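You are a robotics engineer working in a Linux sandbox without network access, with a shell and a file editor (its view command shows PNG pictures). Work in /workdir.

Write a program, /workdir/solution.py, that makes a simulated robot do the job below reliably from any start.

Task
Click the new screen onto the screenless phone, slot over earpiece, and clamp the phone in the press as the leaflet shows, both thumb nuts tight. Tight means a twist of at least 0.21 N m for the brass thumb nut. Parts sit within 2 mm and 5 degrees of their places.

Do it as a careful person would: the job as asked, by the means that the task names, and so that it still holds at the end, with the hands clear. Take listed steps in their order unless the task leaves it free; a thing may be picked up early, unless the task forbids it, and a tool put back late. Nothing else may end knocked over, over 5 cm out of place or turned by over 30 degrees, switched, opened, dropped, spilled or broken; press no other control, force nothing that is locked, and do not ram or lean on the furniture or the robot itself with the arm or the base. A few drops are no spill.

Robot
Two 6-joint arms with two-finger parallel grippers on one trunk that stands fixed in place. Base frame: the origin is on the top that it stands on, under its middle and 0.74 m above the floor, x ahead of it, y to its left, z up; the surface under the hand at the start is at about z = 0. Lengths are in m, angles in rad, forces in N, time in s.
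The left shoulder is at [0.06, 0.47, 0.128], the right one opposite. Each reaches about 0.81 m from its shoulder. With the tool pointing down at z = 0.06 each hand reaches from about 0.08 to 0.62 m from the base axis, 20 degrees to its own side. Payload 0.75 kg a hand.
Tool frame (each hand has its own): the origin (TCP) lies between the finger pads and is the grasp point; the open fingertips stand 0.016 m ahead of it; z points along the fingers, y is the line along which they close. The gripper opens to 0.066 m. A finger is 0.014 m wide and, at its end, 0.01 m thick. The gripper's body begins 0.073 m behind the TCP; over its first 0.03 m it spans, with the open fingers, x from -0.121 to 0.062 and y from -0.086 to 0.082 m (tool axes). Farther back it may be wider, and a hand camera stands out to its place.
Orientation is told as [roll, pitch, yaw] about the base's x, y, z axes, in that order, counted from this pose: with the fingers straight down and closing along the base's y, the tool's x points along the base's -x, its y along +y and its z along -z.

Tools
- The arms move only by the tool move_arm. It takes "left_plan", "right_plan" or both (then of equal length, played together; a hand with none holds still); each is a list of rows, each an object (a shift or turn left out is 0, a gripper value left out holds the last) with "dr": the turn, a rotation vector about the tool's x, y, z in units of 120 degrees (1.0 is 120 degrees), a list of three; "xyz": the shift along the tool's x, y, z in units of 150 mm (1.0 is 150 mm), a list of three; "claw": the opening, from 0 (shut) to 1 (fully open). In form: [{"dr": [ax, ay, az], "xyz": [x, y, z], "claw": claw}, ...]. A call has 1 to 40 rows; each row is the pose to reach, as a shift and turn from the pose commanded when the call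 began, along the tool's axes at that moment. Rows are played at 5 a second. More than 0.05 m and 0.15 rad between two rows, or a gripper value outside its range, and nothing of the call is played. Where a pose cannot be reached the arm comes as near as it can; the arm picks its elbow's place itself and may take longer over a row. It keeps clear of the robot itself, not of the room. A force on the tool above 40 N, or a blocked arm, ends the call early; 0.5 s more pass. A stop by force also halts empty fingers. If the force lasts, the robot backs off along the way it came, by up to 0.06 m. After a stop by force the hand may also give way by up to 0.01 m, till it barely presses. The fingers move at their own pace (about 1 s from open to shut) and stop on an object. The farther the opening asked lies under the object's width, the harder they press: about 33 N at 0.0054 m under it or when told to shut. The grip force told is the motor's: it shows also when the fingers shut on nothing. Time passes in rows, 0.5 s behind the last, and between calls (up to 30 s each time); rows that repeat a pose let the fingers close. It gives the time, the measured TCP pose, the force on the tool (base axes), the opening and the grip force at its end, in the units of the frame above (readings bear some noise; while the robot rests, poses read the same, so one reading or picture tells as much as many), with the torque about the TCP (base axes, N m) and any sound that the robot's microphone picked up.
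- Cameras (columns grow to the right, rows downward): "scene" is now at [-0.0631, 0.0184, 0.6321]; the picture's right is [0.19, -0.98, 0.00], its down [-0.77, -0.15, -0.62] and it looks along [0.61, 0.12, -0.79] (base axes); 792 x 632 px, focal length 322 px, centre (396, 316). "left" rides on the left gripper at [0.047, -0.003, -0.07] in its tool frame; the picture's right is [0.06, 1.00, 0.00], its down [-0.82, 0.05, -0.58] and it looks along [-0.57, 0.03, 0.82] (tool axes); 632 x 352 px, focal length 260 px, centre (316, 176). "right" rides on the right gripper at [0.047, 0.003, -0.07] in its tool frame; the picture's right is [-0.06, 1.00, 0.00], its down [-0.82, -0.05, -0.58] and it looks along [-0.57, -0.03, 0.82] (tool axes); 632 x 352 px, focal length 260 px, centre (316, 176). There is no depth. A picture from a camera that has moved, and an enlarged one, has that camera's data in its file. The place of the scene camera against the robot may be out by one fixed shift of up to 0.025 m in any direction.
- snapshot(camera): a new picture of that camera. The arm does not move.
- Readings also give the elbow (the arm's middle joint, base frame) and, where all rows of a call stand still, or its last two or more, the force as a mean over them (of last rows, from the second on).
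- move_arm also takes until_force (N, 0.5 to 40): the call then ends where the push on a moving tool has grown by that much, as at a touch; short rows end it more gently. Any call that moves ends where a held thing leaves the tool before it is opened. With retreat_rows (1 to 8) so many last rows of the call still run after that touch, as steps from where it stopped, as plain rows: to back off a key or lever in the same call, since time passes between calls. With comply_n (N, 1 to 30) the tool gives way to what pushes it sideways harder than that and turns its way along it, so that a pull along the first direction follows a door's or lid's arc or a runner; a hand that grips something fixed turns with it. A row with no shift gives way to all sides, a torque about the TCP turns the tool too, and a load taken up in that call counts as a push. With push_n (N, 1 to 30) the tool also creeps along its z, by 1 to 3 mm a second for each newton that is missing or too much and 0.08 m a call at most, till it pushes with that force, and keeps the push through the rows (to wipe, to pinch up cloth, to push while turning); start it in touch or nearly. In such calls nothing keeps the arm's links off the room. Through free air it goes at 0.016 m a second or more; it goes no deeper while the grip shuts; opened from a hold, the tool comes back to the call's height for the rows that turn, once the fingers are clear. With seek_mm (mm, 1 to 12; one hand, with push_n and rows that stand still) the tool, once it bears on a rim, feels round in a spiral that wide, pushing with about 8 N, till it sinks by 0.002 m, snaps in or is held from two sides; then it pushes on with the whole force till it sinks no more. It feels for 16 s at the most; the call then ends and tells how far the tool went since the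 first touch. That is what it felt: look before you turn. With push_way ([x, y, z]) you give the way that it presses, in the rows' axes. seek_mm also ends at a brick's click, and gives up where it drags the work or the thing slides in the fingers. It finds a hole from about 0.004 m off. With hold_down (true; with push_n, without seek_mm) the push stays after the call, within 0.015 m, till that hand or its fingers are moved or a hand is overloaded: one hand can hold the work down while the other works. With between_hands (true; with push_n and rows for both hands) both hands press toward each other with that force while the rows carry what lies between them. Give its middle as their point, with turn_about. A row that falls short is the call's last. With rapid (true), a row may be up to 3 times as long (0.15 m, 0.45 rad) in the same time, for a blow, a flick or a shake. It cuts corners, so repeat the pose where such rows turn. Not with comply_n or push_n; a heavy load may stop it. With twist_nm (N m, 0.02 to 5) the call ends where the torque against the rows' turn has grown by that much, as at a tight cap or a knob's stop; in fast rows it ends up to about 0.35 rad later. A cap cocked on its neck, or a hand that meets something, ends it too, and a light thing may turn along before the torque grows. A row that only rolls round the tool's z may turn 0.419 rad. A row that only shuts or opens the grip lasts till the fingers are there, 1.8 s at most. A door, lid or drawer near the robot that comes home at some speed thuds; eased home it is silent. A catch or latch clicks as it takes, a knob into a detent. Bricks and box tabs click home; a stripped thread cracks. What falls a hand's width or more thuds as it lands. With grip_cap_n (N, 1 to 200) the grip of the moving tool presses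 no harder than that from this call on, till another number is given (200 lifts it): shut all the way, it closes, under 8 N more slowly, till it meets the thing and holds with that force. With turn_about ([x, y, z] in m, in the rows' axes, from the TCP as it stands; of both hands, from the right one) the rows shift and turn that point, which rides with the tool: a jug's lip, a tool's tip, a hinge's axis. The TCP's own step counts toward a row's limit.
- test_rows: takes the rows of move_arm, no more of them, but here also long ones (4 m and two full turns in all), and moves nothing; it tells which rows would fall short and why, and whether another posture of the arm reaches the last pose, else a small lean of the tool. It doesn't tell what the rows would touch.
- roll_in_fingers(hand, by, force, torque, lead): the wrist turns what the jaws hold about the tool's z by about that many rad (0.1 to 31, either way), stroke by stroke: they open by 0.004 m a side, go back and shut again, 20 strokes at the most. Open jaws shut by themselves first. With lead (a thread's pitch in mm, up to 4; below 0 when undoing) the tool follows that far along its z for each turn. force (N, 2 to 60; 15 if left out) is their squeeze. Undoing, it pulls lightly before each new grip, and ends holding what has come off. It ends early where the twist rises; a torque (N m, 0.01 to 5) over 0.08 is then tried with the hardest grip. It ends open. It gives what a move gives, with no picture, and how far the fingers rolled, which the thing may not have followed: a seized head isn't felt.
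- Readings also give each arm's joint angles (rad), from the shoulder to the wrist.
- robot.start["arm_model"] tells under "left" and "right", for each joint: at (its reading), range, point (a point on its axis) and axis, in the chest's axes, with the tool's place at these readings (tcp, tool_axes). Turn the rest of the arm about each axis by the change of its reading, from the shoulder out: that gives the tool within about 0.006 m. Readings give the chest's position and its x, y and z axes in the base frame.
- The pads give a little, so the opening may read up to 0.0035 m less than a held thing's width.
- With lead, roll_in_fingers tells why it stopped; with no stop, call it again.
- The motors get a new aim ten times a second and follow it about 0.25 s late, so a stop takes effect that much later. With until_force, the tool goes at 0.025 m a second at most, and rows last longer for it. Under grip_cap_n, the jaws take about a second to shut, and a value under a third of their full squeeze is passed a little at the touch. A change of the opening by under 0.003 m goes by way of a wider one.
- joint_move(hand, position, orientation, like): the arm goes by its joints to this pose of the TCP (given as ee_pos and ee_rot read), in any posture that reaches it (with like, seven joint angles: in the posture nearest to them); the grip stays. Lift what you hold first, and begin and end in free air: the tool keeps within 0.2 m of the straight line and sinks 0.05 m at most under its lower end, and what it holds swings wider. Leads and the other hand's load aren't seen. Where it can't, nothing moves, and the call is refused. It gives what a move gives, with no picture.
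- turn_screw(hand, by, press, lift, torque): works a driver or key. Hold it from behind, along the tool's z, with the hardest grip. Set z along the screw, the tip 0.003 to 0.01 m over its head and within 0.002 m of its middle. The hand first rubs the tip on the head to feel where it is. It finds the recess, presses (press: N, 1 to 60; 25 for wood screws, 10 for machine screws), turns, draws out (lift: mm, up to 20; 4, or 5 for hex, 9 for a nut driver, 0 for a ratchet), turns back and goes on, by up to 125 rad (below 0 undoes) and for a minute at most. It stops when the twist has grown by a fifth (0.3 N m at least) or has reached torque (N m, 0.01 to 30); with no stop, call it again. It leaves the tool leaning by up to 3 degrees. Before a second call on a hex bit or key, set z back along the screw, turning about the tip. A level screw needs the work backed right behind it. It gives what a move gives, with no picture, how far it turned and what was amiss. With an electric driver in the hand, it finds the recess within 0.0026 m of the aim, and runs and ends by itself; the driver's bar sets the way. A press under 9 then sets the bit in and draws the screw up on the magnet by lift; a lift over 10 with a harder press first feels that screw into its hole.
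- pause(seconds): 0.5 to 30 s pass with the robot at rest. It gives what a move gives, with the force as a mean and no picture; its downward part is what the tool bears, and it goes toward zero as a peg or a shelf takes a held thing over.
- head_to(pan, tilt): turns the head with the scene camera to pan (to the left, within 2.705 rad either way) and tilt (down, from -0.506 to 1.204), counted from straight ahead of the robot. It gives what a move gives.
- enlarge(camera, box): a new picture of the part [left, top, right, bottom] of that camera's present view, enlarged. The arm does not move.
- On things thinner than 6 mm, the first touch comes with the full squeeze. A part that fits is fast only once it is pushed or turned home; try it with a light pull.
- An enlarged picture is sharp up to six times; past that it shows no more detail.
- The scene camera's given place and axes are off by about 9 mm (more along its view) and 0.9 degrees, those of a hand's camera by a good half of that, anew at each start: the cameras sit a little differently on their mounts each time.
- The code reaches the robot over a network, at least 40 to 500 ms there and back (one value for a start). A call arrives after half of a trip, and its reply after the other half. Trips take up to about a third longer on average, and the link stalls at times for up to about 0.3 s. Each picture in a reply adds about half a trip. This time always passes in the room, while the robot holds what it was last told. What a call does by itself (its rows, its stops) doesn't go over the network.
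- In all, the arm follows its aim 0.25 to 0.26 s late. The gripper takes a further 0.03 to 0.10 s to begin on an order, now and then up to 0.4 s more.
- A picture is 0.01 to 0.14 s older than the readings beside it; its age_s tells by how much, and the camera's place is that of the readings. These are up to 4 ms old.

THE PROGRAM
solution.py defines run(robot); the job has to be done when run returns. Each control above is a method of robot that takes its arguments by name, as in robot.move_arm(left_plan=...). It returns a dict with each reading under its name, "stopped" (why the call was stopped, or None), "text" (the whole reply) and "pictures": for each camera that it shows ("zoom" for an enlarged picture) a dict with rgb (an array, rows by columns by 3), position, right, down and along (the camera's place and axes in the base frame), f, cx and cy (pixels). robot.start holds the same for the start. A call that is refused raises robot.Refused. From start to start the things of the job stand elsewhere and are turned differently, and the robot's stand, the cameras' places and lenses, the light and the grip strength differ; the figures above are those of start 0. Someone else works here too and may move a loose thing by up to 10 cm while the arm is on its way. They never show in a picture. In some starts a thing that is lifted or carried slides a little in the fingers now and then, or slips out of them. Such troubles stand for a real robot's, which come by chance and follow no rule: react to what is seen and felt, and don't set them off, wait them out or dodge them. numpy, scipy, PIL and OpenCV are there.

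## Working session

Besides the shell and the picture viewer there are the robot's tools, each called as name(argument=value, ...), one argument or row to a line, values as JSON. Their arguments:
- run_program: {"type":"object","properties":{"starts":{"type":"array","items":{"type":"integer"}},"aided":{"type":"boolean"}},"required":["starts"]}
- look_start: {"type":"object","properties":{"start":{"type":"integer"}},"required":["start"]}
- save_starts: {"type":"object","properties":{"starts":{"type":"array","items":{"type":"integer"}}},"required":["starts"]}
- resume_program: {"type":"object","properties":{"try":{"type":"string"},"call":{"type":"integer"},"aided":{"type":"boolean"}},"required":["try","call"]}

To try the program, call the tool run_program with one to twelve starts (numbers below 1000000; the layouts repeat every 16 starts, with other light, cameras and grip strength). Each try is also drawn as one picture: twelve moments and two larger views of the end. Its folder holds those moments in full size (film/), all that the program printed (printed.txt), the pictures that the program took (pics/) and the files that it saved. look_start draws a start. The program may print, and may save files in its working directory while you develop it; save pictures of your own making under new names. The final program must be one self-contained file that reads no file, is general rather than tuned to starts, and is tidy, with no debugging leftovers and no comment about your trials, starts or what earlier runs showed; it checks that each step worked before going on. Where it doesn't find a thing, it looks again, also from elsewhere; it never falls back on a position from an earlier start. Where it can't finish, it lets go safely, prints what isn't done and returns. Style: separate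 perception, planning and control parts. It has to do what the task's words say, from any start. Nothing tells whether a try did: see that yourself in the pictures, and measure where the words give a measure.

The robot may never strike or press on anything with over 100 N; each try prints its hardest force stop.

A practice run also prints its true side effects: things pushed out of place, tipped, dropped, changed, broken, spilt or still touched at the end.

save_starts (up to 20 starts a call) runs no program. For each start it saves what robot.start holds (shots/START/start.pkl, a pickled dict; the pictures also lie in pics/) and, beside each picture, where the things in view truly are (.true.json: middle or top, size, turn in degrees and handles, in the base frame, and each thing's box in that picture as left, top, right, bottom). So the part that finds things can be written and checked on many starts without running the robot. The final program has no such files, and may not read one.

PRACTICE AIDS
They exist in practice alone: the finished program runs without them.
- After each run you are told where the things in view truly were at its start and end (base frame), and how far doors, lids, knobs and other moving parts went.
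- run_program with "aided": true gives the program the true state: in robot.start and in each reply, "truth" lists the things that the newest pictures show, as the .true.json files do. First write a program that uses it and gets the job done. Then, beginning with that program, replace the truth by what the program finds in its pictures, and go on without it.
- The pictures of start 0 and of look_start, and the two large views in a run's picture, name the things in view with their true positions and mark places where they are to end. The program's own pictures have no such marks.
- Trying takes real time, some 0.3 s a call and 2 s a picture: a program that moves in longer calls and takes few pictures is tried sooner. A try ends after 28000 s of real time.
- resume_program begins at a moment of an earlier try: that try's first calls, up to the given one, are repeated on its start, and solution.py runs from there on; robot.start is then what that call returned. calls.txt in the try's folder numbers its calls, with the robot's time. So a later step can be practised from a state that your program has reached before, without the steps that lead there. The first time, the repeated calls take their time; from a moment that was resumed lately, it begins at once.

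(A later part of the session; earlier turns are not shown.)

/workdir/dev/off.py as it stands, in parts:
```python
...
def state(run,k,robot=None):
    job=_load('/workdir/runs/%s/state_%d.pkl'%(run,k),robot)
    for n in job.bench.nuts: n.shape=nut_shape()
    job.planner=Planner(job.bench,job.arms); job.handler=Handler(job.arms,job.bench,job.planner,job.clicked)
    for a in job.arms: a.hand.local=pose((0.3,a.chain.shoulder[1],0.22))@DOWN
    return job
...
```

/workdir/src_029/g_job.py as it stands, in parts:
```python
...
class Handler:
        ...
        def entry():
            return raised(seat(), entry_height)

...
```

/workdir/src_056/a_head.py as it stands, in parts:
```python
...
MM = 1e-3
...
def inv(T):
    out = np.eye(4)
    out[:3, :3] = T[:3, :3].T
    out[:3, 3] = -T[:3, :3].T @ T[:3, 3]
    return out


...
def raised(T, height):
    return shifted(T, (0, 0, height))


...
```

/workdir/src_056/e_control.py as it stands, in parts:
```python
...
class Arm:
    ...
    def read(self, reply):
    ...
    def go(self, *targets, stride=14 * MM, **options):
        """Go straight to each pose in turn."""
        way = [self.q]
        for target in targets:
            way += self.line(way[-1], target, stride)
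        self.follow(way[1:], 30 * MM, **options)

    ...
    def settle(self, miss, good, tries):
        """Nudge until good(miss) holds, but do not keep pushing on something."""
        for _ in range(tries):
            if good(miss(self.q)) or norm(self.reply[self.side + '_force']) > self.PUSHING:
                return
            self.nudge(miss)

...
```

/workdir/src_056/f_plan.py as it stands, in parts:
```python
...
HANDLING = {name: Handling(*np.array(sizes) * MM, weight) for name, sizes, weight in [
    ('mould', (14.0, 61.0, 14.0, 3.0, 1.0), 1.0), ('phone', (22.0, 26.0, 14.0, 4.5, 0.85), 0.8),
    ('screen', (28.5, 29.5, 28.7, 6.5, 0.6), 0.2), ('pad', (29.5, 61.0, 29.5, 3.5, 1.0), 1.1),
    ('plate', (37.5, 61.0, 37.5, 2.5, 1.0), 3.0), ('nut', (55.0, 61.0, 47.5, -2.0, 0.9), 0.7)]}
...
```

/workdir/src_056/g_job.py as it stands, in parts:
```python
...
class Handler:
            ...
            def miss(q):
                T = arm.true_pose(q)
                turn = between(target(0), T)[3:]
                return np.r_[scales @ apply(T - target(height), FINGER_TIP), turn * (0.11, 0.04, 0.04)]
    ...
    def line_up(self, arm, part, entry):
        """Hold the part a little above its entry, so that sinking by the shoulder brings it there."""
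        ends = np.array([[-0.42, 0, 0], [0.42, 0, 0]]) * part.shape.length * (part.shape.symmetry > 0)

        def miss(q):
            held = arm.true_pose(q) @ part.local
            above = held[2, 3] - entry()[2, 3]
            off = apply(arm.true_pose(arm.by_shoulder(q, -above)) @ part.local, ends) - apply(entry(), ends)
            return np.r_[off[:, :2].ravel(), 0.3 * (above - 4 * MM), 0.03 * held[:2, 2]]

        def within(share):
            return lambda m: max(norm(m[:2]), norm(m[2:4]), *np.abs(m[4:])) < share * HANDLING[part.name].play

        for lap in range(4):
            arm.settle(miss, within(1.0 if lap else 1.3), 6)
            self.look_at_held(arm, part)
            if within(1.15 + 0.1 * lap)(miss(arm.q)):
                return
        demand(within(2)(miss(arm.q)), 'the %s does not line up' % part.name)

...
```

```bash
cd /workdir; cat dev/seg.sh; dev/seg.sh 056_start613 93 143 210 | grep -v "^ *c\.\|] *c\." | head -90
```

```text
#!/bin/bash
# seg.sh run from to [width]
awk -F'[][]' -v lo=$2 -v hi=$3 '{split($2,a," "); if (a[1]>=lo && a[1]<=hi) print}' runs/$1/log.txt | cut -c1-${4:-200}
[ 93  351s] stack phone True {} hand moved (-0.06 -0.03 0.28 | 0.13 0.07 -0.07) err (-13.40 -2.72 -2.00 | 0.18 -2.99 4.23)
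[ 93  351s]        part moved (-0.04 0.08 -0.01 | -0.20 0.06 -0.01) in press (-0.9 0.3 22.0 | 0.3 0.1 -179.6) in hand (-2.5 -2.1 -44.9 | 0.1 0.7 179.8)
[ 93  351s] === saved state 3 at call 93
[ 93  351s] === step 3 lay the screen on the phone
[ 93  351s] plan screen ('0.53', 'right', 'grasp', '(-4.0 0.0 9.3 | 0.0 0.0 180.0)', 'goal', '(325.8 -34.2 28.5 | 0.0 0.0 -88.2)')
[ 94  354s]     r travel/pick 15 rows; at (386.5 -281.6 82.6 | -0.1 -0.1 98.8) lag [ 0.   0.1  2.4  0.9 -4.5 -1.8] F [-0.7, -1.0, 0.2] Tz -0.01 gap 65.5
[ 95  355s] part screen True {} hand moved (-1.55 -1.10 0.48 | -0.28 0.07 0.10) err (-10.89 -13.04 -1.06 | 1.62 -2.11 4.69)
[ 95  355s]        tip in part [-1.77  1.08 52.34]
[ 96  357s]     r go/pick 6 rows; at (385.6 -283.0 38.0 | -0.0 0.2 98.9) lag [ 0.1 -1.8  6.  -4.  -3.2 -1. ] F [0.2, 0.6, 0.4] Tz 0.03 gap 65.5
[ 97  358s] part screen True {} hand moved (0.31 0.12 -0.39 | -0.01 -0.14 0.03) err (-10.04 -13.32 -1.29 | 1.70 -2.14 4.91)
[ 97  358s]        tip in part [ 1.41 -1.18  8.61]
[ 98  359s]     r go/pick 6 rows; at (385.7 -282.2 22.3 | 0.3 0.2 98.8) lag [ 1.   3.  -0.6 -2.   4.1  0.4] F [0.1, -0.4, -0.5] Tz 0.02 gap 65.5
[ 99  361s]     r grip/pick/attempt 1 rows; at (386.5 -281.4 22.6 | -0.0 0.0 98.9) lag [ 1.1  1.8  0.1 -0.8 -2.2 -1.3] F [-0.5, -0.3, -1.4] Tz -0.01 gap 55.1
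[100  365s]     r travel/carry 17 rows; at (239.4 -30.3 62.0 | -0.1 0.1 92.3) lag [ 3.1 -0.2  5.9 -1.8 -4.2 -2.3] F [0.9, 1.3, -0.3] Tz -0.02 gap 55.1
[101  366s] held screen True c.screen:0.96/106 moved (-0.03 0.12 0.36 | -0.14 0.11 0.04) in hand (-4.3 -0.0 -8.2 | -0.2 0.1 179.9)
[102  369s]     r go/bring_over 10 rows; at (325.3 -30.7 58.6 | -0.3 0.2 92.2) lag [ 0.7 -1.9  6.6 -2.7 -4.3 -3.3] F [-0.4, -0.5, -0.1] Tz 0.02 gap 55.1
[104  374s] stack screen True {} hand moved (-0.54 -0.04 0.47 | 0.11 0.13 0.14) err (-13.88 -3.06 -1.71 | 0.25 -2.88 4.47)
[104  374s]        part moved (-0.03 -0.04 0.04 | 0.36 -0.08 -0.01) in press (-1.1 0.6 49.9 | 0.7 -0.3 -179.5) in hand (-4.3 0.0 -8.2 | 0.2 0.1 179.9)
[105  376s]     r go/bring_over 3 rows; at (324.1 -30.7 48.1 | 0.3 0.1 92.0) lag [ 1.7 -2.3  9.1  0.7 -4.4  1. ] F [1.4, 2.8, 0.2] Tz 0.0 gap 55.1
[106  378s]     r nudge/settle 3 rows; at (326.4 -29.6 48.8 | -0.5 -0.3 92.1) lag [-0.  -0.8  3.4 -2.5 -4.8 -0.2] F [-0.6, 0.9, 0.5] Tz -0.04 gap 55.1
[108  381s] stack screen True {} hand moved (-0.04 0.26 -0.06 | -0.11 -0.07 -0.07) err (-14.00 -3.02 -1.65 | 0.16 -2.94 4.44)
[108  381s]        part moved (0.12 0.00 0.03 | -0.03 0.07 0.01) in press (-0.6 -0.2 40.6 | 0.6 0.5 -179.3) in hand (-4.4 0.0 -8.2 | 0.2 0.1 179.9)
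[109  383s]     r sink/enter 5 rows; at (324.7 -31.1 44.6 | -0.1 0.0 92.1) lag [ 0.8 -3.5  7.5  0.5 -2.2  1. ] F [-0.6, -0.4, -0.5] Tz 0.03 gap 55.1
[110  384s]     r go/enter 3 rows; at (324.0 -30.7 48.4 | 0.3 0.1 91.9) lag [ 1.1 -6.5 15.7  2.9 -8.6  0.2] F [1.0, 2.8, -0.5] Tz -0.01 gap 55.1
[111  385s]     r nudge/settle 3 rows; at (326.1 -30.1 46.0 | -0.4 -0.2 92.2) lag [ 0.2  1.5  5.7 -2.7 -4.1 -1.5] F [3.0, 3.7, 0.1] Tz -0.03 gap 55.1
[112  387s]     r nudge/settle 3 rows; at (325.3 -29.5 46.3 | -0.4 -0.4 92.0) lag [ 0.7  3.5  3.8  1.  -2.2 -1.4] F [2.6, 3.7, -0.3] Tz 0.0 gap 55.1
[113  388s]     r nudge/settle 3 rows; at (325.3 -29.5 46.6 | -0.6 -0.6 92.0) lag [ 1.1  1.9  5.4 -0.1 -4.  -0.7] F [1.6, 4.0, -0.3] Tz 0.03 gap 55.1
[114  389s]     r nudge/settle 3 rows; at (325.1 -30.0 46.8 | -0.6 -0.4 92.0) lag [ 0.5  4.4  0.1  0.8  5.  -1.7] F [1.1, 2.6, 0.2] Tz 0.02 gap 55.1
[115  390s]     r nudge/settle 3 rows; at (324.9 -29.2 48.6 | -1.2 -0.6 92.1) lag [ 3.4 -1.4  4.  -4.1 -1.4  2.5] F [-1.0, -1.3, -0.6] Tz 0.0 gap 55.1
[116  391s]     r nudge/settle 3 rows; at (324.8 -28.3 48.0 | -1.5 -0.8 92.1) lag [ 2.5 -0.4  2.9  0.8 -4.3  0.2] F [1.8, 3.5, -1.4] Tz -0.01 gap 55.1
[118  394s] stack screen True {} hand moved (0.05 0.08 -0.04 | -0.07 -0.04 0.04) err (-13.98 -2.89 -1.55 | 0.06 -2.97 4.53)
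[118  394s]        part moved (0.03 0.00 0.01 | 0.01 0.01 -0.00) in press (0.8 1.0 39.8 | 1.7 0.9 -179.4) in hand (-4.4 0.0 -8.2 | 0.2 0.1 179.9)
[119  395s]     r nudge/settle 3 rows; at (325.2 -28.8 48.0 | -1.6 -0.7 92.1) lag [-0.2 -0.4  0.8  4.6 -0.1 -5.2] F [1.4, 1.2, -1.0] Tz 0.0 gap 55.1
[120  396s]     r nudge/settle 3 rows; at (324.9 -28.9 48.0 | -1.6 -0.7 92.1) lag [ 0.4 -0.8  1.5  4.  -0.6 -4.1] F [2.1, 4.0, -1.0] Tz -0.01 gap 55.1
[121  398s]     r nudge/settle 3 rows; at (324.6 -29.9 47.2 | -1.5 -0.4 92.1) lag [-0.2  0.5  2.1  4.2  1.9 -4.7] F [0.9, 3.2, -0.5] Tz -0.01 gap 55.1
[122  400s]     r nudge/settle 3 rows; at (325.7 -29.9 47.7 | -1.9 -0.4 92.3) lag [ 0.6 -1.   5.1 -2.8 -2.6 -4. ] F [1.4, 2.6, -0.6] Tz -0.02 gap 55.1
[123  401s]     r nudge/settle 3 rows; at (325.3 -29.4 48.0 | -2.0 -0.4 91.8) lag [ 1.7 -0.   2.  -1.4  0.4  5.3] F [2.7, 3.6, 0.0] Tz 0.01 gap 55.1
[124  402s]     r nudge/settle 3 rows; at (324.6 -29.5 51.3 | -1.8 -0.0 92.0) lag [ 1.4 -5.8  2.8 -0.8  4.   0.5] F [-0.8, -0.7, -0.7] Tz -0.05 gap 55.1
[126  408s] stack screen True {} hand moved (-0.72 -0.78 -0.05 | 0.14 -0.05 -0.00) err (-14.59 -3.60 -1.71 | 0.18 -3.03 4.51)
[126  408s]        part moved (-0.22 -0.01 -0.07 | 0.11 -0.06 -0.05) in press (0.5 0.3 43.2 | 2.3 0.1 -179.5) in hand (-4.2 0.0 -8.2 | 0.3 0.1 179.8)
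[127  410s]     r nudge/settle 3 rows; at (326.6 -29.0 50.0 | -2.2 0.0 92.0) lag [-0.3 -2.6  1.7 -2.2 -4.9  2.4] F [1.8, 2.8, 0.5] Tz -0.02 gap 55.1
[128  411s]     r nudge/settle 3 rows; at (326.0 -29.1 49.4 | -2.0 0.0 91.9) lag [-0.   0.6  1.1 -0.3  0.2 -0.6] F [2.0, 3.2, 0.3] Tz -0.03 gap 55.1
[129  412s]     r nudge/settle 3 rows; at (325.5 -30.3 50.7 | -1.8 0.6 92.0) lag [ 0.5 -4.6  3.2 -2.   4.4  0.5] F [-2.9, -3.5, -0.1] Tz 0.02 gap 55.1
[130  413s]     r nudge/settle 3 rows; at (326.6 -29.7 48.3 | -2.2 0.4 92.0) lag [ 0.1 -0.2  3.4 -3.9 -3.3  1.7] F [-0.7, -0.6, -0.4] Tz 0.0 gap 55.1
[131  416s]     r nudge/settle 3 rows; at (326.1 -29.4 48.2 | -2.0 0.3 92.0) lag [ 0.  -0.2  0.6 -1.8 -0.8  1.2] F [1.5, 4.4, 0.5] Tz -0.04 gap 55.1
[132  417s]     r nudge/settle 3 rows; at (325.8 -29.9 47.0 | -1.9 0.4 91.9) lag [-0.1  3.   1.9  0.4 -0.4 -0.1] F [2.0, 3.5, -0.3] Tz 0.0 gap 55.1
[134  421s] stack screen True {} hand moved (0.53 0.52 0.03 | -0.07 -0.04 -0.02) err (-14.12 -3.04 -1.67 | 0.11 -3.07 4.50)
[134  421s]        part moved (0.24 -0.02 0.10 | -0.00 0.01 0.07) in press (-1.6 0.5 38.9 | 2.2 -0.3 -179.5) in hand (-4.5 0.0 -8.1 | 0.3 0.1 179.9)
[135  422s]     r nudge/settle 3 rows; at (325.8 -29.5 47.9 | -2.0 0.2 92.0) lag [ 0.2 -0.6  3.8 -0.  -2.2  0.1] F [2.8, 3.9, 0.2] Tz 0.02 gap 55.1
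[136  424s]     r nudge/settle 3 rows; at (326.1 -28.7 47.5 | -2.2 -0.1 92.0) lag [ 0.3  0.7  3.8 -0.4 -6.8  0.7] F [2.3, 3.6, -0.8] Tz -0.01 gap 55.1
[137  425s]     r nudge/settle 3 rows; at (325.6 -29.4 48.9 | -2.2 -0.1 92.0) lag [ 0.3 -1.5  2.8  0.  -0.7  0.1] F [2.2, 4.1, 0.0] Tz -0.01 gap 55.1
[138  426s]     r nudge/settle 3 rows; at (325.4 -29.6 48.4 | -2.2 -0.1 92.0) lag [ 0.  -0.7  3.  -0.   0.3  0.2] F [2.3, 3.4, -0.6] Tz -0.01 gap 55.1
[139  427s]     r nudge/settle 3 rows; at (325.2 -29.3 48.4 | -2.2 -0.1 92.0) lag [ 0.6  0.6 -1.   0.   4.3  0.6] F [1.0, 2.7, 0.6] Tz -0.01 gap 55.1
[140  428s]     r nudge/settle 3 rows; at (325.1 -29.2 48.6 | -2.2 -0.1 92.0) lag [ 0.4  0.2 -1.1  0.   4.   0.3] F [1.1, 2.6, -0.6] Tz -0.01 gap 55.1
[142  432s] stack screen True {} hand moved (0.19 0.19 0.13 | -0.01 0.07 -0.04) err (-13.97 -2.85 -1.46 | 0.10 -3.00 4.47)
[142  432s]        part moved (-0.08 0.03 -0.04 | -0.12 0.02 -0.01) in press (-0.3 0.8 40.3 | 2.5 0.2 -179.4) in hand (-4.4 0.0 -8.2 | 0.2 0.1 179.9)
[142  432s] Trying again: the screen does not line up.
[143  436s]     r travel/carry 16 rows; at (386.4 -280.5 36.9 | 0.3 0.1 98.9) lag [ 1.4 -1.4 -5.   1.5  8.1 -0.7] F [-0.3, -0.2, -0.6] Tz 0.02 gap 55.1
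```

```bash
cd /workdir; dev/seg.sh 056_start615 145 226 210 | grep -v "] *c\." | head -130
```

```text
[145  456s] held plate True c.plate:0.99/76 moved (0.94 0.64 -0.16 | 0.22 0.05 0.50) in hand (-3.5 0.0 -13.9 | 0.1 0.0 0.5)
[146  458s]     l go/bring_over 9 rows; at (321.3 4.9 90.7 | -0.1 -0.2 -90.2) lag [ -4.2   2.8 -11.2   1.3   6.7  -2.8] F [1.7, -4.6, -1.8] Tz 0.01 gap 53.5
[148  462s] stack plate True {} hand moved (1.23 0.41 0.78 | -0.01 0.64 -0.45) err (2.22 0.76 0.04 | 0.41 1.58 -2.00)
[148  462s]        part moved (-0.07 -0.02 0.03 | -0.37 -0.01 -0.02) in press (1.3 -2.7 76.1 | -0.4 0.6 -179.5) in hand (-3.5 0.0 -13.9 | -0.3 0.0 0.5)
[149  464s]     l go/bring_over 3 rows; at (320.5 4.9 79.7 | 0.5 -0.1 -90.3) lag [-1.2  0.5 -3.6 -3.3  0.6 -1. ] F [1.7, -2.0, -2.9] Tz 0.02 gap 53.5
[150  465s]     l nudge/settle 3 rows; at (320.2 4.7 79.9 | 0.4 -0.2 -90.2) lag [-0.6 -0.7  0.7 -3.5 -0.6  0.9] F [-1.2, 2.2, -4.2] Tz 0.01 gap 53.5
[152  468s] stack plate True {} hand moved (-0.34 -0.17 -0.48 | 0.33 -0.07 0.08) err (1.82 0.61 -0.38 | 0.74 1.50 -1.89)
[152  468s]        part moved (0.12 0.03 0.03 | 0.12 0.06 -0.02) in press (-0.7 -1.1 66.5 | -0.1 -0.1 180.0) in hand (-3.4 0.0 -13.9 | -0.1 0.1 0.4)
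[153  469s]     l sink/enter 5 rows; at (319.6 4.2 71.1 | -0.4 0.3 -90.3) lag [ 0.5 -6.6  2.8  1.3 -7.5  0.1] F [0.9, 0.4, -2.7] Tz 0.02 gap 53.5
[155  473s] stack plate True {} hand moved (0.17 -0.08 -0.08 | 0.06 0.04 -0.02) err (2.00 0.51 -0.50 | 0.81 1.53 -1.91)
[155  473s]        part moved (-0.08 -0.01 -0.04 | 0.02 0.05 0.01) in press (-0.5 -0.4 57.3 | -0.6 0.5 -180.0) in hand (-3.5 0.0 -13.9 | -0.1 0.1 0.5)
[156  474s]     l go/slide_down 5 rows; at (319.8 4.3 54.9 | 0.4 -0.3 -90.1) lag [ 0.2 -0.9 -2.2 -2.6 -1.4  3.9] F [0.3, -2.1, -1.6] Tz -0.02 gap 53.5
[157  475s]     l grip/let_go/place 1 rows; at (319.6 4.1 55.1 | 0.2 -0.3 -90.2) lag [ 0.1  0.  -4.6 -0.8  1.1  2.2] F [2.5, -3.5, -0.7] Tz -0.02 gap 60.8
[158  476s]     l go/let_go 5 rows; at (319.7 2.8 88.9 | 0.1 -0.5 -90.3) lag [-0.3  4.1 -3.2  3.3 -3.3 -2. ] F [0.2, -2.2, -0.5] Tz -0.02 gap 60.8
[160  479s] stack plate True {} hand moved (-0.84 -0.23 -0.39 | -0.10 -0.47 0.07) err (1.13 0.35 -0.81 | 0.68 1.06 -1.84)
[160  479s]        part moved (-0.61 -0.63 1.72 | -1.25 2.11 -0.21) in press (-0.1 -0.2 39.2 | -1.0 2.0 179.9) in hand (-7.2 -0.5 -49.9 | -1.3 2.9 0.4)
[161  482s]     l travel/hover 8 rows; at (318.7 47.7 81.1 | -0.2 0.1 -90.1) lag [ 0.4  1.5 -1.1  2.2  2.2 -3.7] F [-1.1, 0.8, -1.0] Tz -0.04 gap 0.0
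[163  485s] stack plate True {} hand moved (-0.93 0.03 -0.06 | 0.15 0.34 0.24) err (-0.23 0.35 -0.65 | 0.73 1.38 -1.44)
[163  485s]        part moved (0.35 0.13 0.91 | 0.05 0.74 -0.18) in press (-0.5 -0.4 40.1 | -1.0 2.7 179.8) in hand (39.1 1.1 -40.8 | -0.6 2.3 0.3)
[164  486s]     l go/hover 3 rows; at (318.6 48.0 70.0 | 0.1 0.1 -90.1) lag [ 1.7 -2.2  2.  -1.6  0.3 -0.9] F [-2.1, 2.6, -0.9] Tz -0.01 gap 0.0
[165  488s]     move_arm stopped: None ['heard: pop']
[165  488s]     l sink/press_on 5 rows; at (318.7 47.9 68.8 | -0.0 0.2 -90.1) lag [ -0.3 -31.5  -2.    0.6   1.1  -0.5] F [-2.1, 4.5, 14.0] Tz 0.03 gap 0.0
[166  489s]     move_arm stopped: None ['heard: snap']
[166  489s]     l go/press_on 5 rows; at (318.9 47.0 95.5 | 0.1 -0.2 -90.1) lag [ 1.4  0.1  3.2  1.  -6.6 -3.1] F [2.0, -3.5, 0.3] Tz 0.0 gap 0.0
[168  492s] stack plate True {} hand moved (0.37 0.23 -0.21 | 0.03 0.06 -0.01) err (0.15 0.59 -0.83 | 0.76 1.43 -1.47)
[168  492s]        part moved (-0.02 0.15 -0.00 | -0.07 -0.01 0.11) in press (-0.4 -0.5 40.1 | -1.1 2.7 179.9) in hand (39.2 0.5 -55.7 | -1.0 2.8 0.2)
[169  494s]     l travel/hover 6 rows; at (319.4 49.8 83.2 | -0.3 0.1 -90.1) lag [-2.6 -2.2  2.9  4.4  3.1 -4.9] F [-0.2, 0.5, -0.2] Tz -0.02 gap 0.0
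[171  497s] stack plate True {} hand moved (-0.30 -0.24 0.11 | -0.04 0.07 0.03) err (-0.20 0.33 -0.71 | 0.72 1.50 -1.41)
[171  497s]        part moved (-0.02 0.02 -0.01 | -0.00 0.00 -0.01) in press (-0.4 -0.5 40.1 | -1.1 2.7 179.9) in hand (41.6 0.7 -42.9 | -0.8 2.5 0.1)
[172  499s]     l go/hover 3 rows; at (320.0 49.7 71.2 | 0.2 0.0 -89.8) lag [-0.6 -4.3  6.6 -3.1 -4.   3.3] F [1.6, -0.9, -0.1] Tz -0.03 gap 0.0
[173  503s]     move_arm stopped: None ['heard: pop']
[173  503s]     l sink/press_on 5 rows; at (319.6 49.6 68.8 | -0.0 0.2 -89.7) lag [  0.1 -29.8  -0.7   1.8   0.    1.5] F [-1.4, 1.5, 13.1] Tz 0.03 gap 0.0
[174  505s]     l sink/press_on 5 rows; at (319.7 49.6 68.7 | -0.1 0.2 -89.7) lag [ -0.5 -40.6  -0.8   0.9   0.5  -0.8] F [-4.8, 4.6, 16.4] Tz 0.01 gap 0.0
[175  507s]     move_arm stopped: None ['heard: snap']
[175  507s]     l go/press_on 6 rows; at (320.1 47.6 97.3 | -0.1 -0.1 -90.1) lag [-0.6  3.1 -2.9  2.  -1.6 -2.2] F [1.6, -2.0, -0.5] Tz 0.0 gap 0.0
[177  512s] stack plate True {} hand moved (0.08 0.10 -0.04 | 0.01 -0.01 0.02) err (-0.04 0.45 -0.75 | 0.73 1.47 -1.42)
[177  512s]        part moved (0.02 -0.00 0.11 | 0.11 -0.03 0.02) in press (-0.4 -0.5 40.2 | -1.0 2.7 179.9) in hand (39.5 -0.6 -57.2 | -0.9 2.8 0.1)
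[178  514s]     l travel/hover 6 rows; at (320.0 48.4 82.9 | -0.1 0.1 -90.0) lag [-0.5  2.3 -3.1 -0.1  2.7 -0.5] F [2.8, -3.4, 0.0] Tz 0.02 gap 0.0
[180  518s] stack plate True {} hand moved (0.01 -0.10 0.27 | 0.08 0.09 0.01) err (-0.07 0.34 -0.48 | 0.81 1.56 -1.38)
[180  518s]        part moved (0.00 0.10 -0.11 | 0.03 0.08 0.04) in press (-0.4 -0.6 40.1 | -0.9 2.8 179.9) in hand (40.6 -0.2 -42.4 | -0.8 2.5 0.1)
[181  519s]     l go/hover 3 rows; at (319.5 49.1 71.3 | -0.0 0.1 -90.0) lag [-0.2 -1.5  1.9 -0.4  0.7 -0.8] F [-0.2, 0.1, 0.0] Tz 0.06 gap 0.0
[182  521s]     l sink/press_on 5 rows; at (319.1 49.7 68.6 | -0.3 0.5 -90.0) lag [ -0.1 -28.9  -1.3   0.4   3.6  -0.3] F [-3.8, 7.2, 9.4] Tz -0.02 gap 0.0
[183  522s]     l go/press_on 6 rows; at (319.1 49.3 95.6 | -0.1 0.1 -90.0) lag [-0.5 -0.   8.6  1.5 -6.6 -0.7] F [2.2, -4.0, -0.6] Tz 0.01 gap 0.0
[185  528s] stack plate True {} hand moved (-0.22 0.15 -0.25 | 0.01 -0.13 -0.07) err (-0.27 0.52 -0.73 | 0.81 1.42 -1.47)
[185  528s]        part moved (0.02 -0.04 0.02 | -0.02 -0.09 -0.05) in press (-0.5 -0.6 40.1 | -1.0 2.7 179.9) in hand (41.0 0.4 -55.8 | -0.8 2.7 -0.1)
[186  530s]     l travel/hover 6 rows; at (319.1 50.9 80.0 | -0.0 0.2 -89.9) lag [-0.7 -3.3 15.9 -1.8 -9.3  0.8] F [-0.1, 1.3, -0.7] Tz 0.01 gap 0.0
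[188  537s] stack plate True {} hand moved (-0.09 0.09 -0.11 | 0.01 0.07 0.01) err (-0.42 0.61 -0.82 | 0.81 1.49 -1.43)
[188  537s]        part moved (0.01 0.02 0.00 | 0.01 0.01 -0.00) in press (-0.5 -0.6 40.1 | -0.9 2.7 179.9) in hand (43.0 0.4 -39.8 | -0.9 2.4 -0.0)
[189  538s]     l go/hover 3 rows; at (318.6 50.4 71.0 | -0.1 -0.0 -89.9) lag [-0.9 -7.1 12.1  2.2 -3.7  0.9] F [-2.2, 4.1, -0.6] Tz 0.03 gap 0.0
[190  540s]     move_arm stopped: None ['heard: pop']
[190  540s]     l sink/press_on 5 rows; at (318.6 50.4 69.2 | -0.2 0.2 -89.9) lag [ -0.  -30.8  -1.2   0.1   0.3  -1.1] F [-4.9, 7.3, 12.9] Tz -0.01 gap 0.0
[191  542s]     l sink/press_on 5 rows; at (318.7 50.4 69.1 | -0.4 0.4 -89.9) lag [ -0.2 -37.3  -6.5   0.3   7.3   0.7] F [-5.0, 8.4, 17.7] Tz 0.02 gap 0.0
[192  543s]     move_arm stopped: None ['heard: snap']
[192  543s]     l go/press_on 6 rows; at (320.1 49.0 96.0 | -0.0 0.3 -90.0) lag [-0.3  3.3  1.1 -2.1 -0.4 -0.4] F [2.2, -3.0, 0.5] Tz 0.02 gap 0.0
[194  547s] stack plate True {} hand moved (0.11 0.08 -0.04 | 0.03 -0.04 -0.00) err (-0.19 0.68 -0.87 | 0.83 1.43 -1.48)
[194  547s]        part moved (-0.00 0.05 0.06 | 0.09 0.07 0.06) in press (-0.5 -0.7 40.2 | -0.8 2.8 179.9) in hand (41.4 -0.4 -55.7 | -0.8 2.5 0.1)
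[194  547s] plan plate ('0.71', 'left', 'grasp', '(2.6 0.0 14.0 | 0.0 -5.0 0.0)', 'goal', '(319.0 8.4 37.5 | 0.0 0.0 -89.9)')
[195  549s]     l travel/pick 7 rows; at (319.5 5.1 112.3 | -1.0 -2.1 -89.6) lag [-0.4  1.7  2.8  1.5 -0.5  3.3] F [0.7, -0.7, -0.9] Tz -0.05 gap 65.9
[196  550s] part plate True {} hand moved (1.94 0.33 -0.80 | 0.27 -0.29 -0.01) err (2.53 0.80 -1.57 | 0.91 0.89 -1.66)
[196  550s]        tip in part [-5.17 -0.99 56.7 ]
[197  551s]     l go/pick 5 rows; at (321.7 4.2 72.1 | -0.8 -2.3 -89.9) lag [-2.3  6.3 -6.5  0.8  0.2 -3. ] F [0.7, -2.1, -0.4] Tz -0.04 gap 65.9
[198  553s] part plate True {} hand moved (-0.01 -0.43 0.44 | 0.09 0.08 0.09) err (1.79 0.35 -0.92 | 0.97 1.09 -1.53)
[198  553s]        tip in part [-0.29  1.13 15.61]
[199  554s]     l go/pick 6 rows; at (320.1 3.9 54.3 | -0.8 -2.2 -89.9) lag [ 0.8  5.4 -5.4 -0.8  1.2  0.4] F [0.8, -2.8, -0.1] Tz -0.06 gap 65.9
[200  555s]     l sink/pick 5 rows; at (320.0 4.1 51.7 | -0.8 -2.1 -89.9) lag [  0.4 -16.9   3.4  -1.1  -4.8   0.5] F [0.3, 0.3, 1.7] Tz -0.03 gap 65.9
[201  557s]     l grip/pick/attempt 1 rows; at (319.9 4.1 51.5 | -1.0 -2.0 -89.8) lag [ -0.  -14.4  -0.5   0.5  -0.1   0.7] F [-2.2, 4.0, 1.6] Tz 0.04 gap 54.8
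[203  562s] stack plate True {} hand moved (0.51 -0.11 0.11 | -0.25 -0.20 0.06) err (2.17 0.20 -0.77 | 0.72 0.92 -1.44)
[203  562s]        part moved (0.38 0.11 0.02 | -0.53 0.06 -0.01) in press (-0.4 -0.7 40.0 | -1.1 2.6 179.9) in hand (-3.9 0.1 -11.2 | -0.4 4.7 -0.0)
[204  565s]     l go/draw_off 6 rows; at (318.2 5.7 64.2 | 0.4 -4.8 -90.0) lag [ 0.6 -2.   7.2  0.6 -6.3  0.5] F [-1.3, 1.8, -4.7] Tz 0.01 gap 54.8
[205  566s]     l draw_off/pick 3 rows; at (318.3 5.7 64.4 | 0.4 -4.8 -90.1) lag [-0.2  0.  -0.8  0.2  0.8 -2.3] F [1.7, -0.9, -2.9] Tz -0.01 gap 54.8
[207  570s] stack plate True {} hand moved (-0.03 0.22 0.42 | 0.28 0.53 -0.48) err (1.69 0.47 -0.16 | 0.99 1.53 -1.88)
[207  570s]        part moved (-0.15 0.04 -0.00 | 0.33 -0.31 -0.05) in press (0.4 0.3 52.6 | -0.0 0.2 -179.8) in hand (-4.0 0.2 -11.2 | -0.0 4.4 -0.1)
[208  574s]     l go/draw_off 5 rows; at (318.4 4.9 73.7 | -0.1 -4.4 -89.6) lag [ 0.6  1.4 -0.6  1.3 -0.  -0.1] F [0.4, -1.5, -3.6] Tz 0.0 gap 54.8
[209  576s]     l draw_off/pick 3 rows; at (318.2 5.2 73.9 | -0.1 -4.4 -89.6) lag [ 0.  -1.5  2.   0.  -0.5  0. ] F [0.7, -1.2, -4.1] Tz -0.01 gap 54.8
[211  580s] stack plate True {} hand moved (0.35 0.38 0.25 | -0.38 0.27 -0.10) err (2.05 0.85 0.00 | 0.60 1.76 -1.95)
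[211  580s]        part moved (0.25 0.01 0.03 | -0.24 0.23 0.02) in press (0.0 0.2 62.2 | 0.0 0.5 -179.7) in hand (-3.8 0.2 -11.2 | -0.3 4.7 -0.1)
[212  583s]     l go/bring_over 3 rows; at (319.0 5.4 77.0 | 0.2 -4.1 -89.4) lag [-1.   6.5  4.3  1.4 -8.6 -0.1] F [2.1, -4.4, -2.6] Tz -0.02 gap 54.8
[214  587s] stack plate True {} hand moved (-0.06 -0.21 0.08 | -0.10 0.19 -0.14) err (2.00 0.63 0.02 | 0.51 1.92 -2.09)
[214  587s]        part moved (-0.10 -0.00 -0.00 | -0.06 -0.06 -0.01) in press (0.0 0.0 65.5 | -0.1 0.8 -179.5) in hand (-3.9 0.2 -11.1 | -0.3 4.6 -0.1)
[215  590s]     l go/bring_over 3 rows; at (319.3 6.2 75.3 | 0.4 -4.7 -89.8) lag [-1.7 -2.7  8.7  1.  -8.7 -1.6] F [-0.7, 1.4, -5.9] Tz 0.03 gap 54.8
[217  594s] stack plate True {} hand moved (-0.11 -0.17 -0.01 | 0.06 -0.11 0.09) err (1.79 0.45 0.16 | 0.56 1.87 -2.01)
[217  594s]        part moved (0.00 0.01 -0.03 | -0.00 -0.01 0.01) in press (0.5 -0.3 63.9 | -0.0 -0.2 180.0) in hand (-3.9 0.2 -11.2 | -0.3 4.6 -0.1)
[218  596s]     l sink/enter 5 rows; at (318.7 5.7 67.6 | -0.1 -4.4 -89.6) lag [ 0.  -7.7 -0.1  3.  -4.9  2.2] F [1.9, -5.0, -1.8] Tz -0.01 gap 54.8
[220  600s] stack plate True {} hand moved (-0.06 -0.05 -0.28 | 0.22 -0.27 0.20) err (1.77 0.38 -0.13 | 0.77 1.60 -1.82)
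[220  600s]        part moved (-0.24 0.07 -0.13 | 0.13 -1.34 0.08) in press (0.4 0.2 56.2 | -0.6 -1.4 -180.0) in hand (-4.1 0.2 -11.3 | -0.2 3.3 0.0)
[221  602s]     l go/slide_down 5 rows; at (319.7 4.2 56.6 | 0.3 -3.7 -89.7) lag [-1.5 -3.4 -1.8  1.8 -2.   2.2] F [0.8, 1.3, -3.0] Tz 0.01 gap 54.8
[222  603s]     l grip/let_go/place 1 rows; at (319.7 4.1 56.7 | 0.3 -3.7 -89.5) lag [-1.3 -3.2 -2.4  1.6 -1.6  4.5] F [0.8, -1.0, -1.0] Tz 0.01 gap 62.0
[223  605s]     l go/let_go 5 rows; at (320.1 3.9 91.1 | 0.4 -3.7 -89.5) lag [-0.2 -0.   1.9 -0.8 -4.   0.1] F [2.1, -4.6, 0.7] Tz -0.02 gap 62.0
[225  608s] stack plate True {} hand moved (-0.50 0.26 -0.40 | 0.06 -0.29 0.18) err (1.31 0.77 -0.87 | 0.84 1.10 -1.60)
[225  608s]        part moved (-1.36 -0.87 -0.21 | -1.01 0.44 0.10) in press (0.5 -0.1 37.3 | -0.9 0.1 -179.7) in hand (-9.2 -1.5 -53.8 | -1.2 4.1 0.2)
[225  608s] === saved state 7 at call 225
[225  608s] === step 7 run the nuts down
[225  609s] plan nut ('2.03', 'left', 'grasp', '(-5.4 0.0 19.9 | 0.0 -20.0 0.0)', 'goal', '(318.8 92.4 55.0 | 0.0 0.0 -74.9)')
[225  609s] plan nut ('0.15', 'right', 'grasp', '(0.0 0.0 17.8 | 0.0 0.0 0.0)', 'goal', '(319.3 -75.6 55.0 | 0.0 0.0 30.1)')
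[225  610s] plan nut ('1.46', 'right', 'grasp', '(-4.1 0.0 19.5 | 0.0 -15.0 0.0)', 'goal', '(319.3 -75.6 55.0 | 0.0 0.0 90.1)')
[225  610s] plan nut ('0.69', 'left', 'grasp', '(-1.4 0.0 18.5 | 0.0 -5.0 0.0)', 'goal', '(318.8 92.4 55.0 | 0.0 0.0 -104.9)')
[225  611s] plan nut ('1.46', 'right', 'grasp', '(-4.1 0.0 19.5 | 0.0 -15.0 0.0)', 'goal', '(319.3 -75.6 55.0 | 0.0 0.0 90.1)')
[226  617s]     l travel/park 25 rows; at (299.1 468.9 219.3 | -0.1 -0.1 0.1) lag [ 3.3 -4.3  5.7  1.7 -3.4  5.3] F [-1.5, 0.0, -1.1] Tz -0.03 gap 62.0
```

```bash
cd /workdir; python3 - <<'E'
p='src/g_job.py'; s=open(p).read()
old='''        for lap in range(4):
            arm.settle(miss, within(1.0 if lap else 1.3), 6)
'''
new='''        for lap in range(4):
            if lap and np.abs(miss(arm.q)[5:]).max() > HANDLING[part.name].play:
                arm.go(raised(entry(), 4 * MM) @ inv(part.local))
            arm.settle(miss, within(1.0 if lap else 1.3), 6)
'''
assert old in s; open(p,'w').write(s.replace(old,new))
E
./build.sh dev None 99
```

```text
2646 solution.py
```

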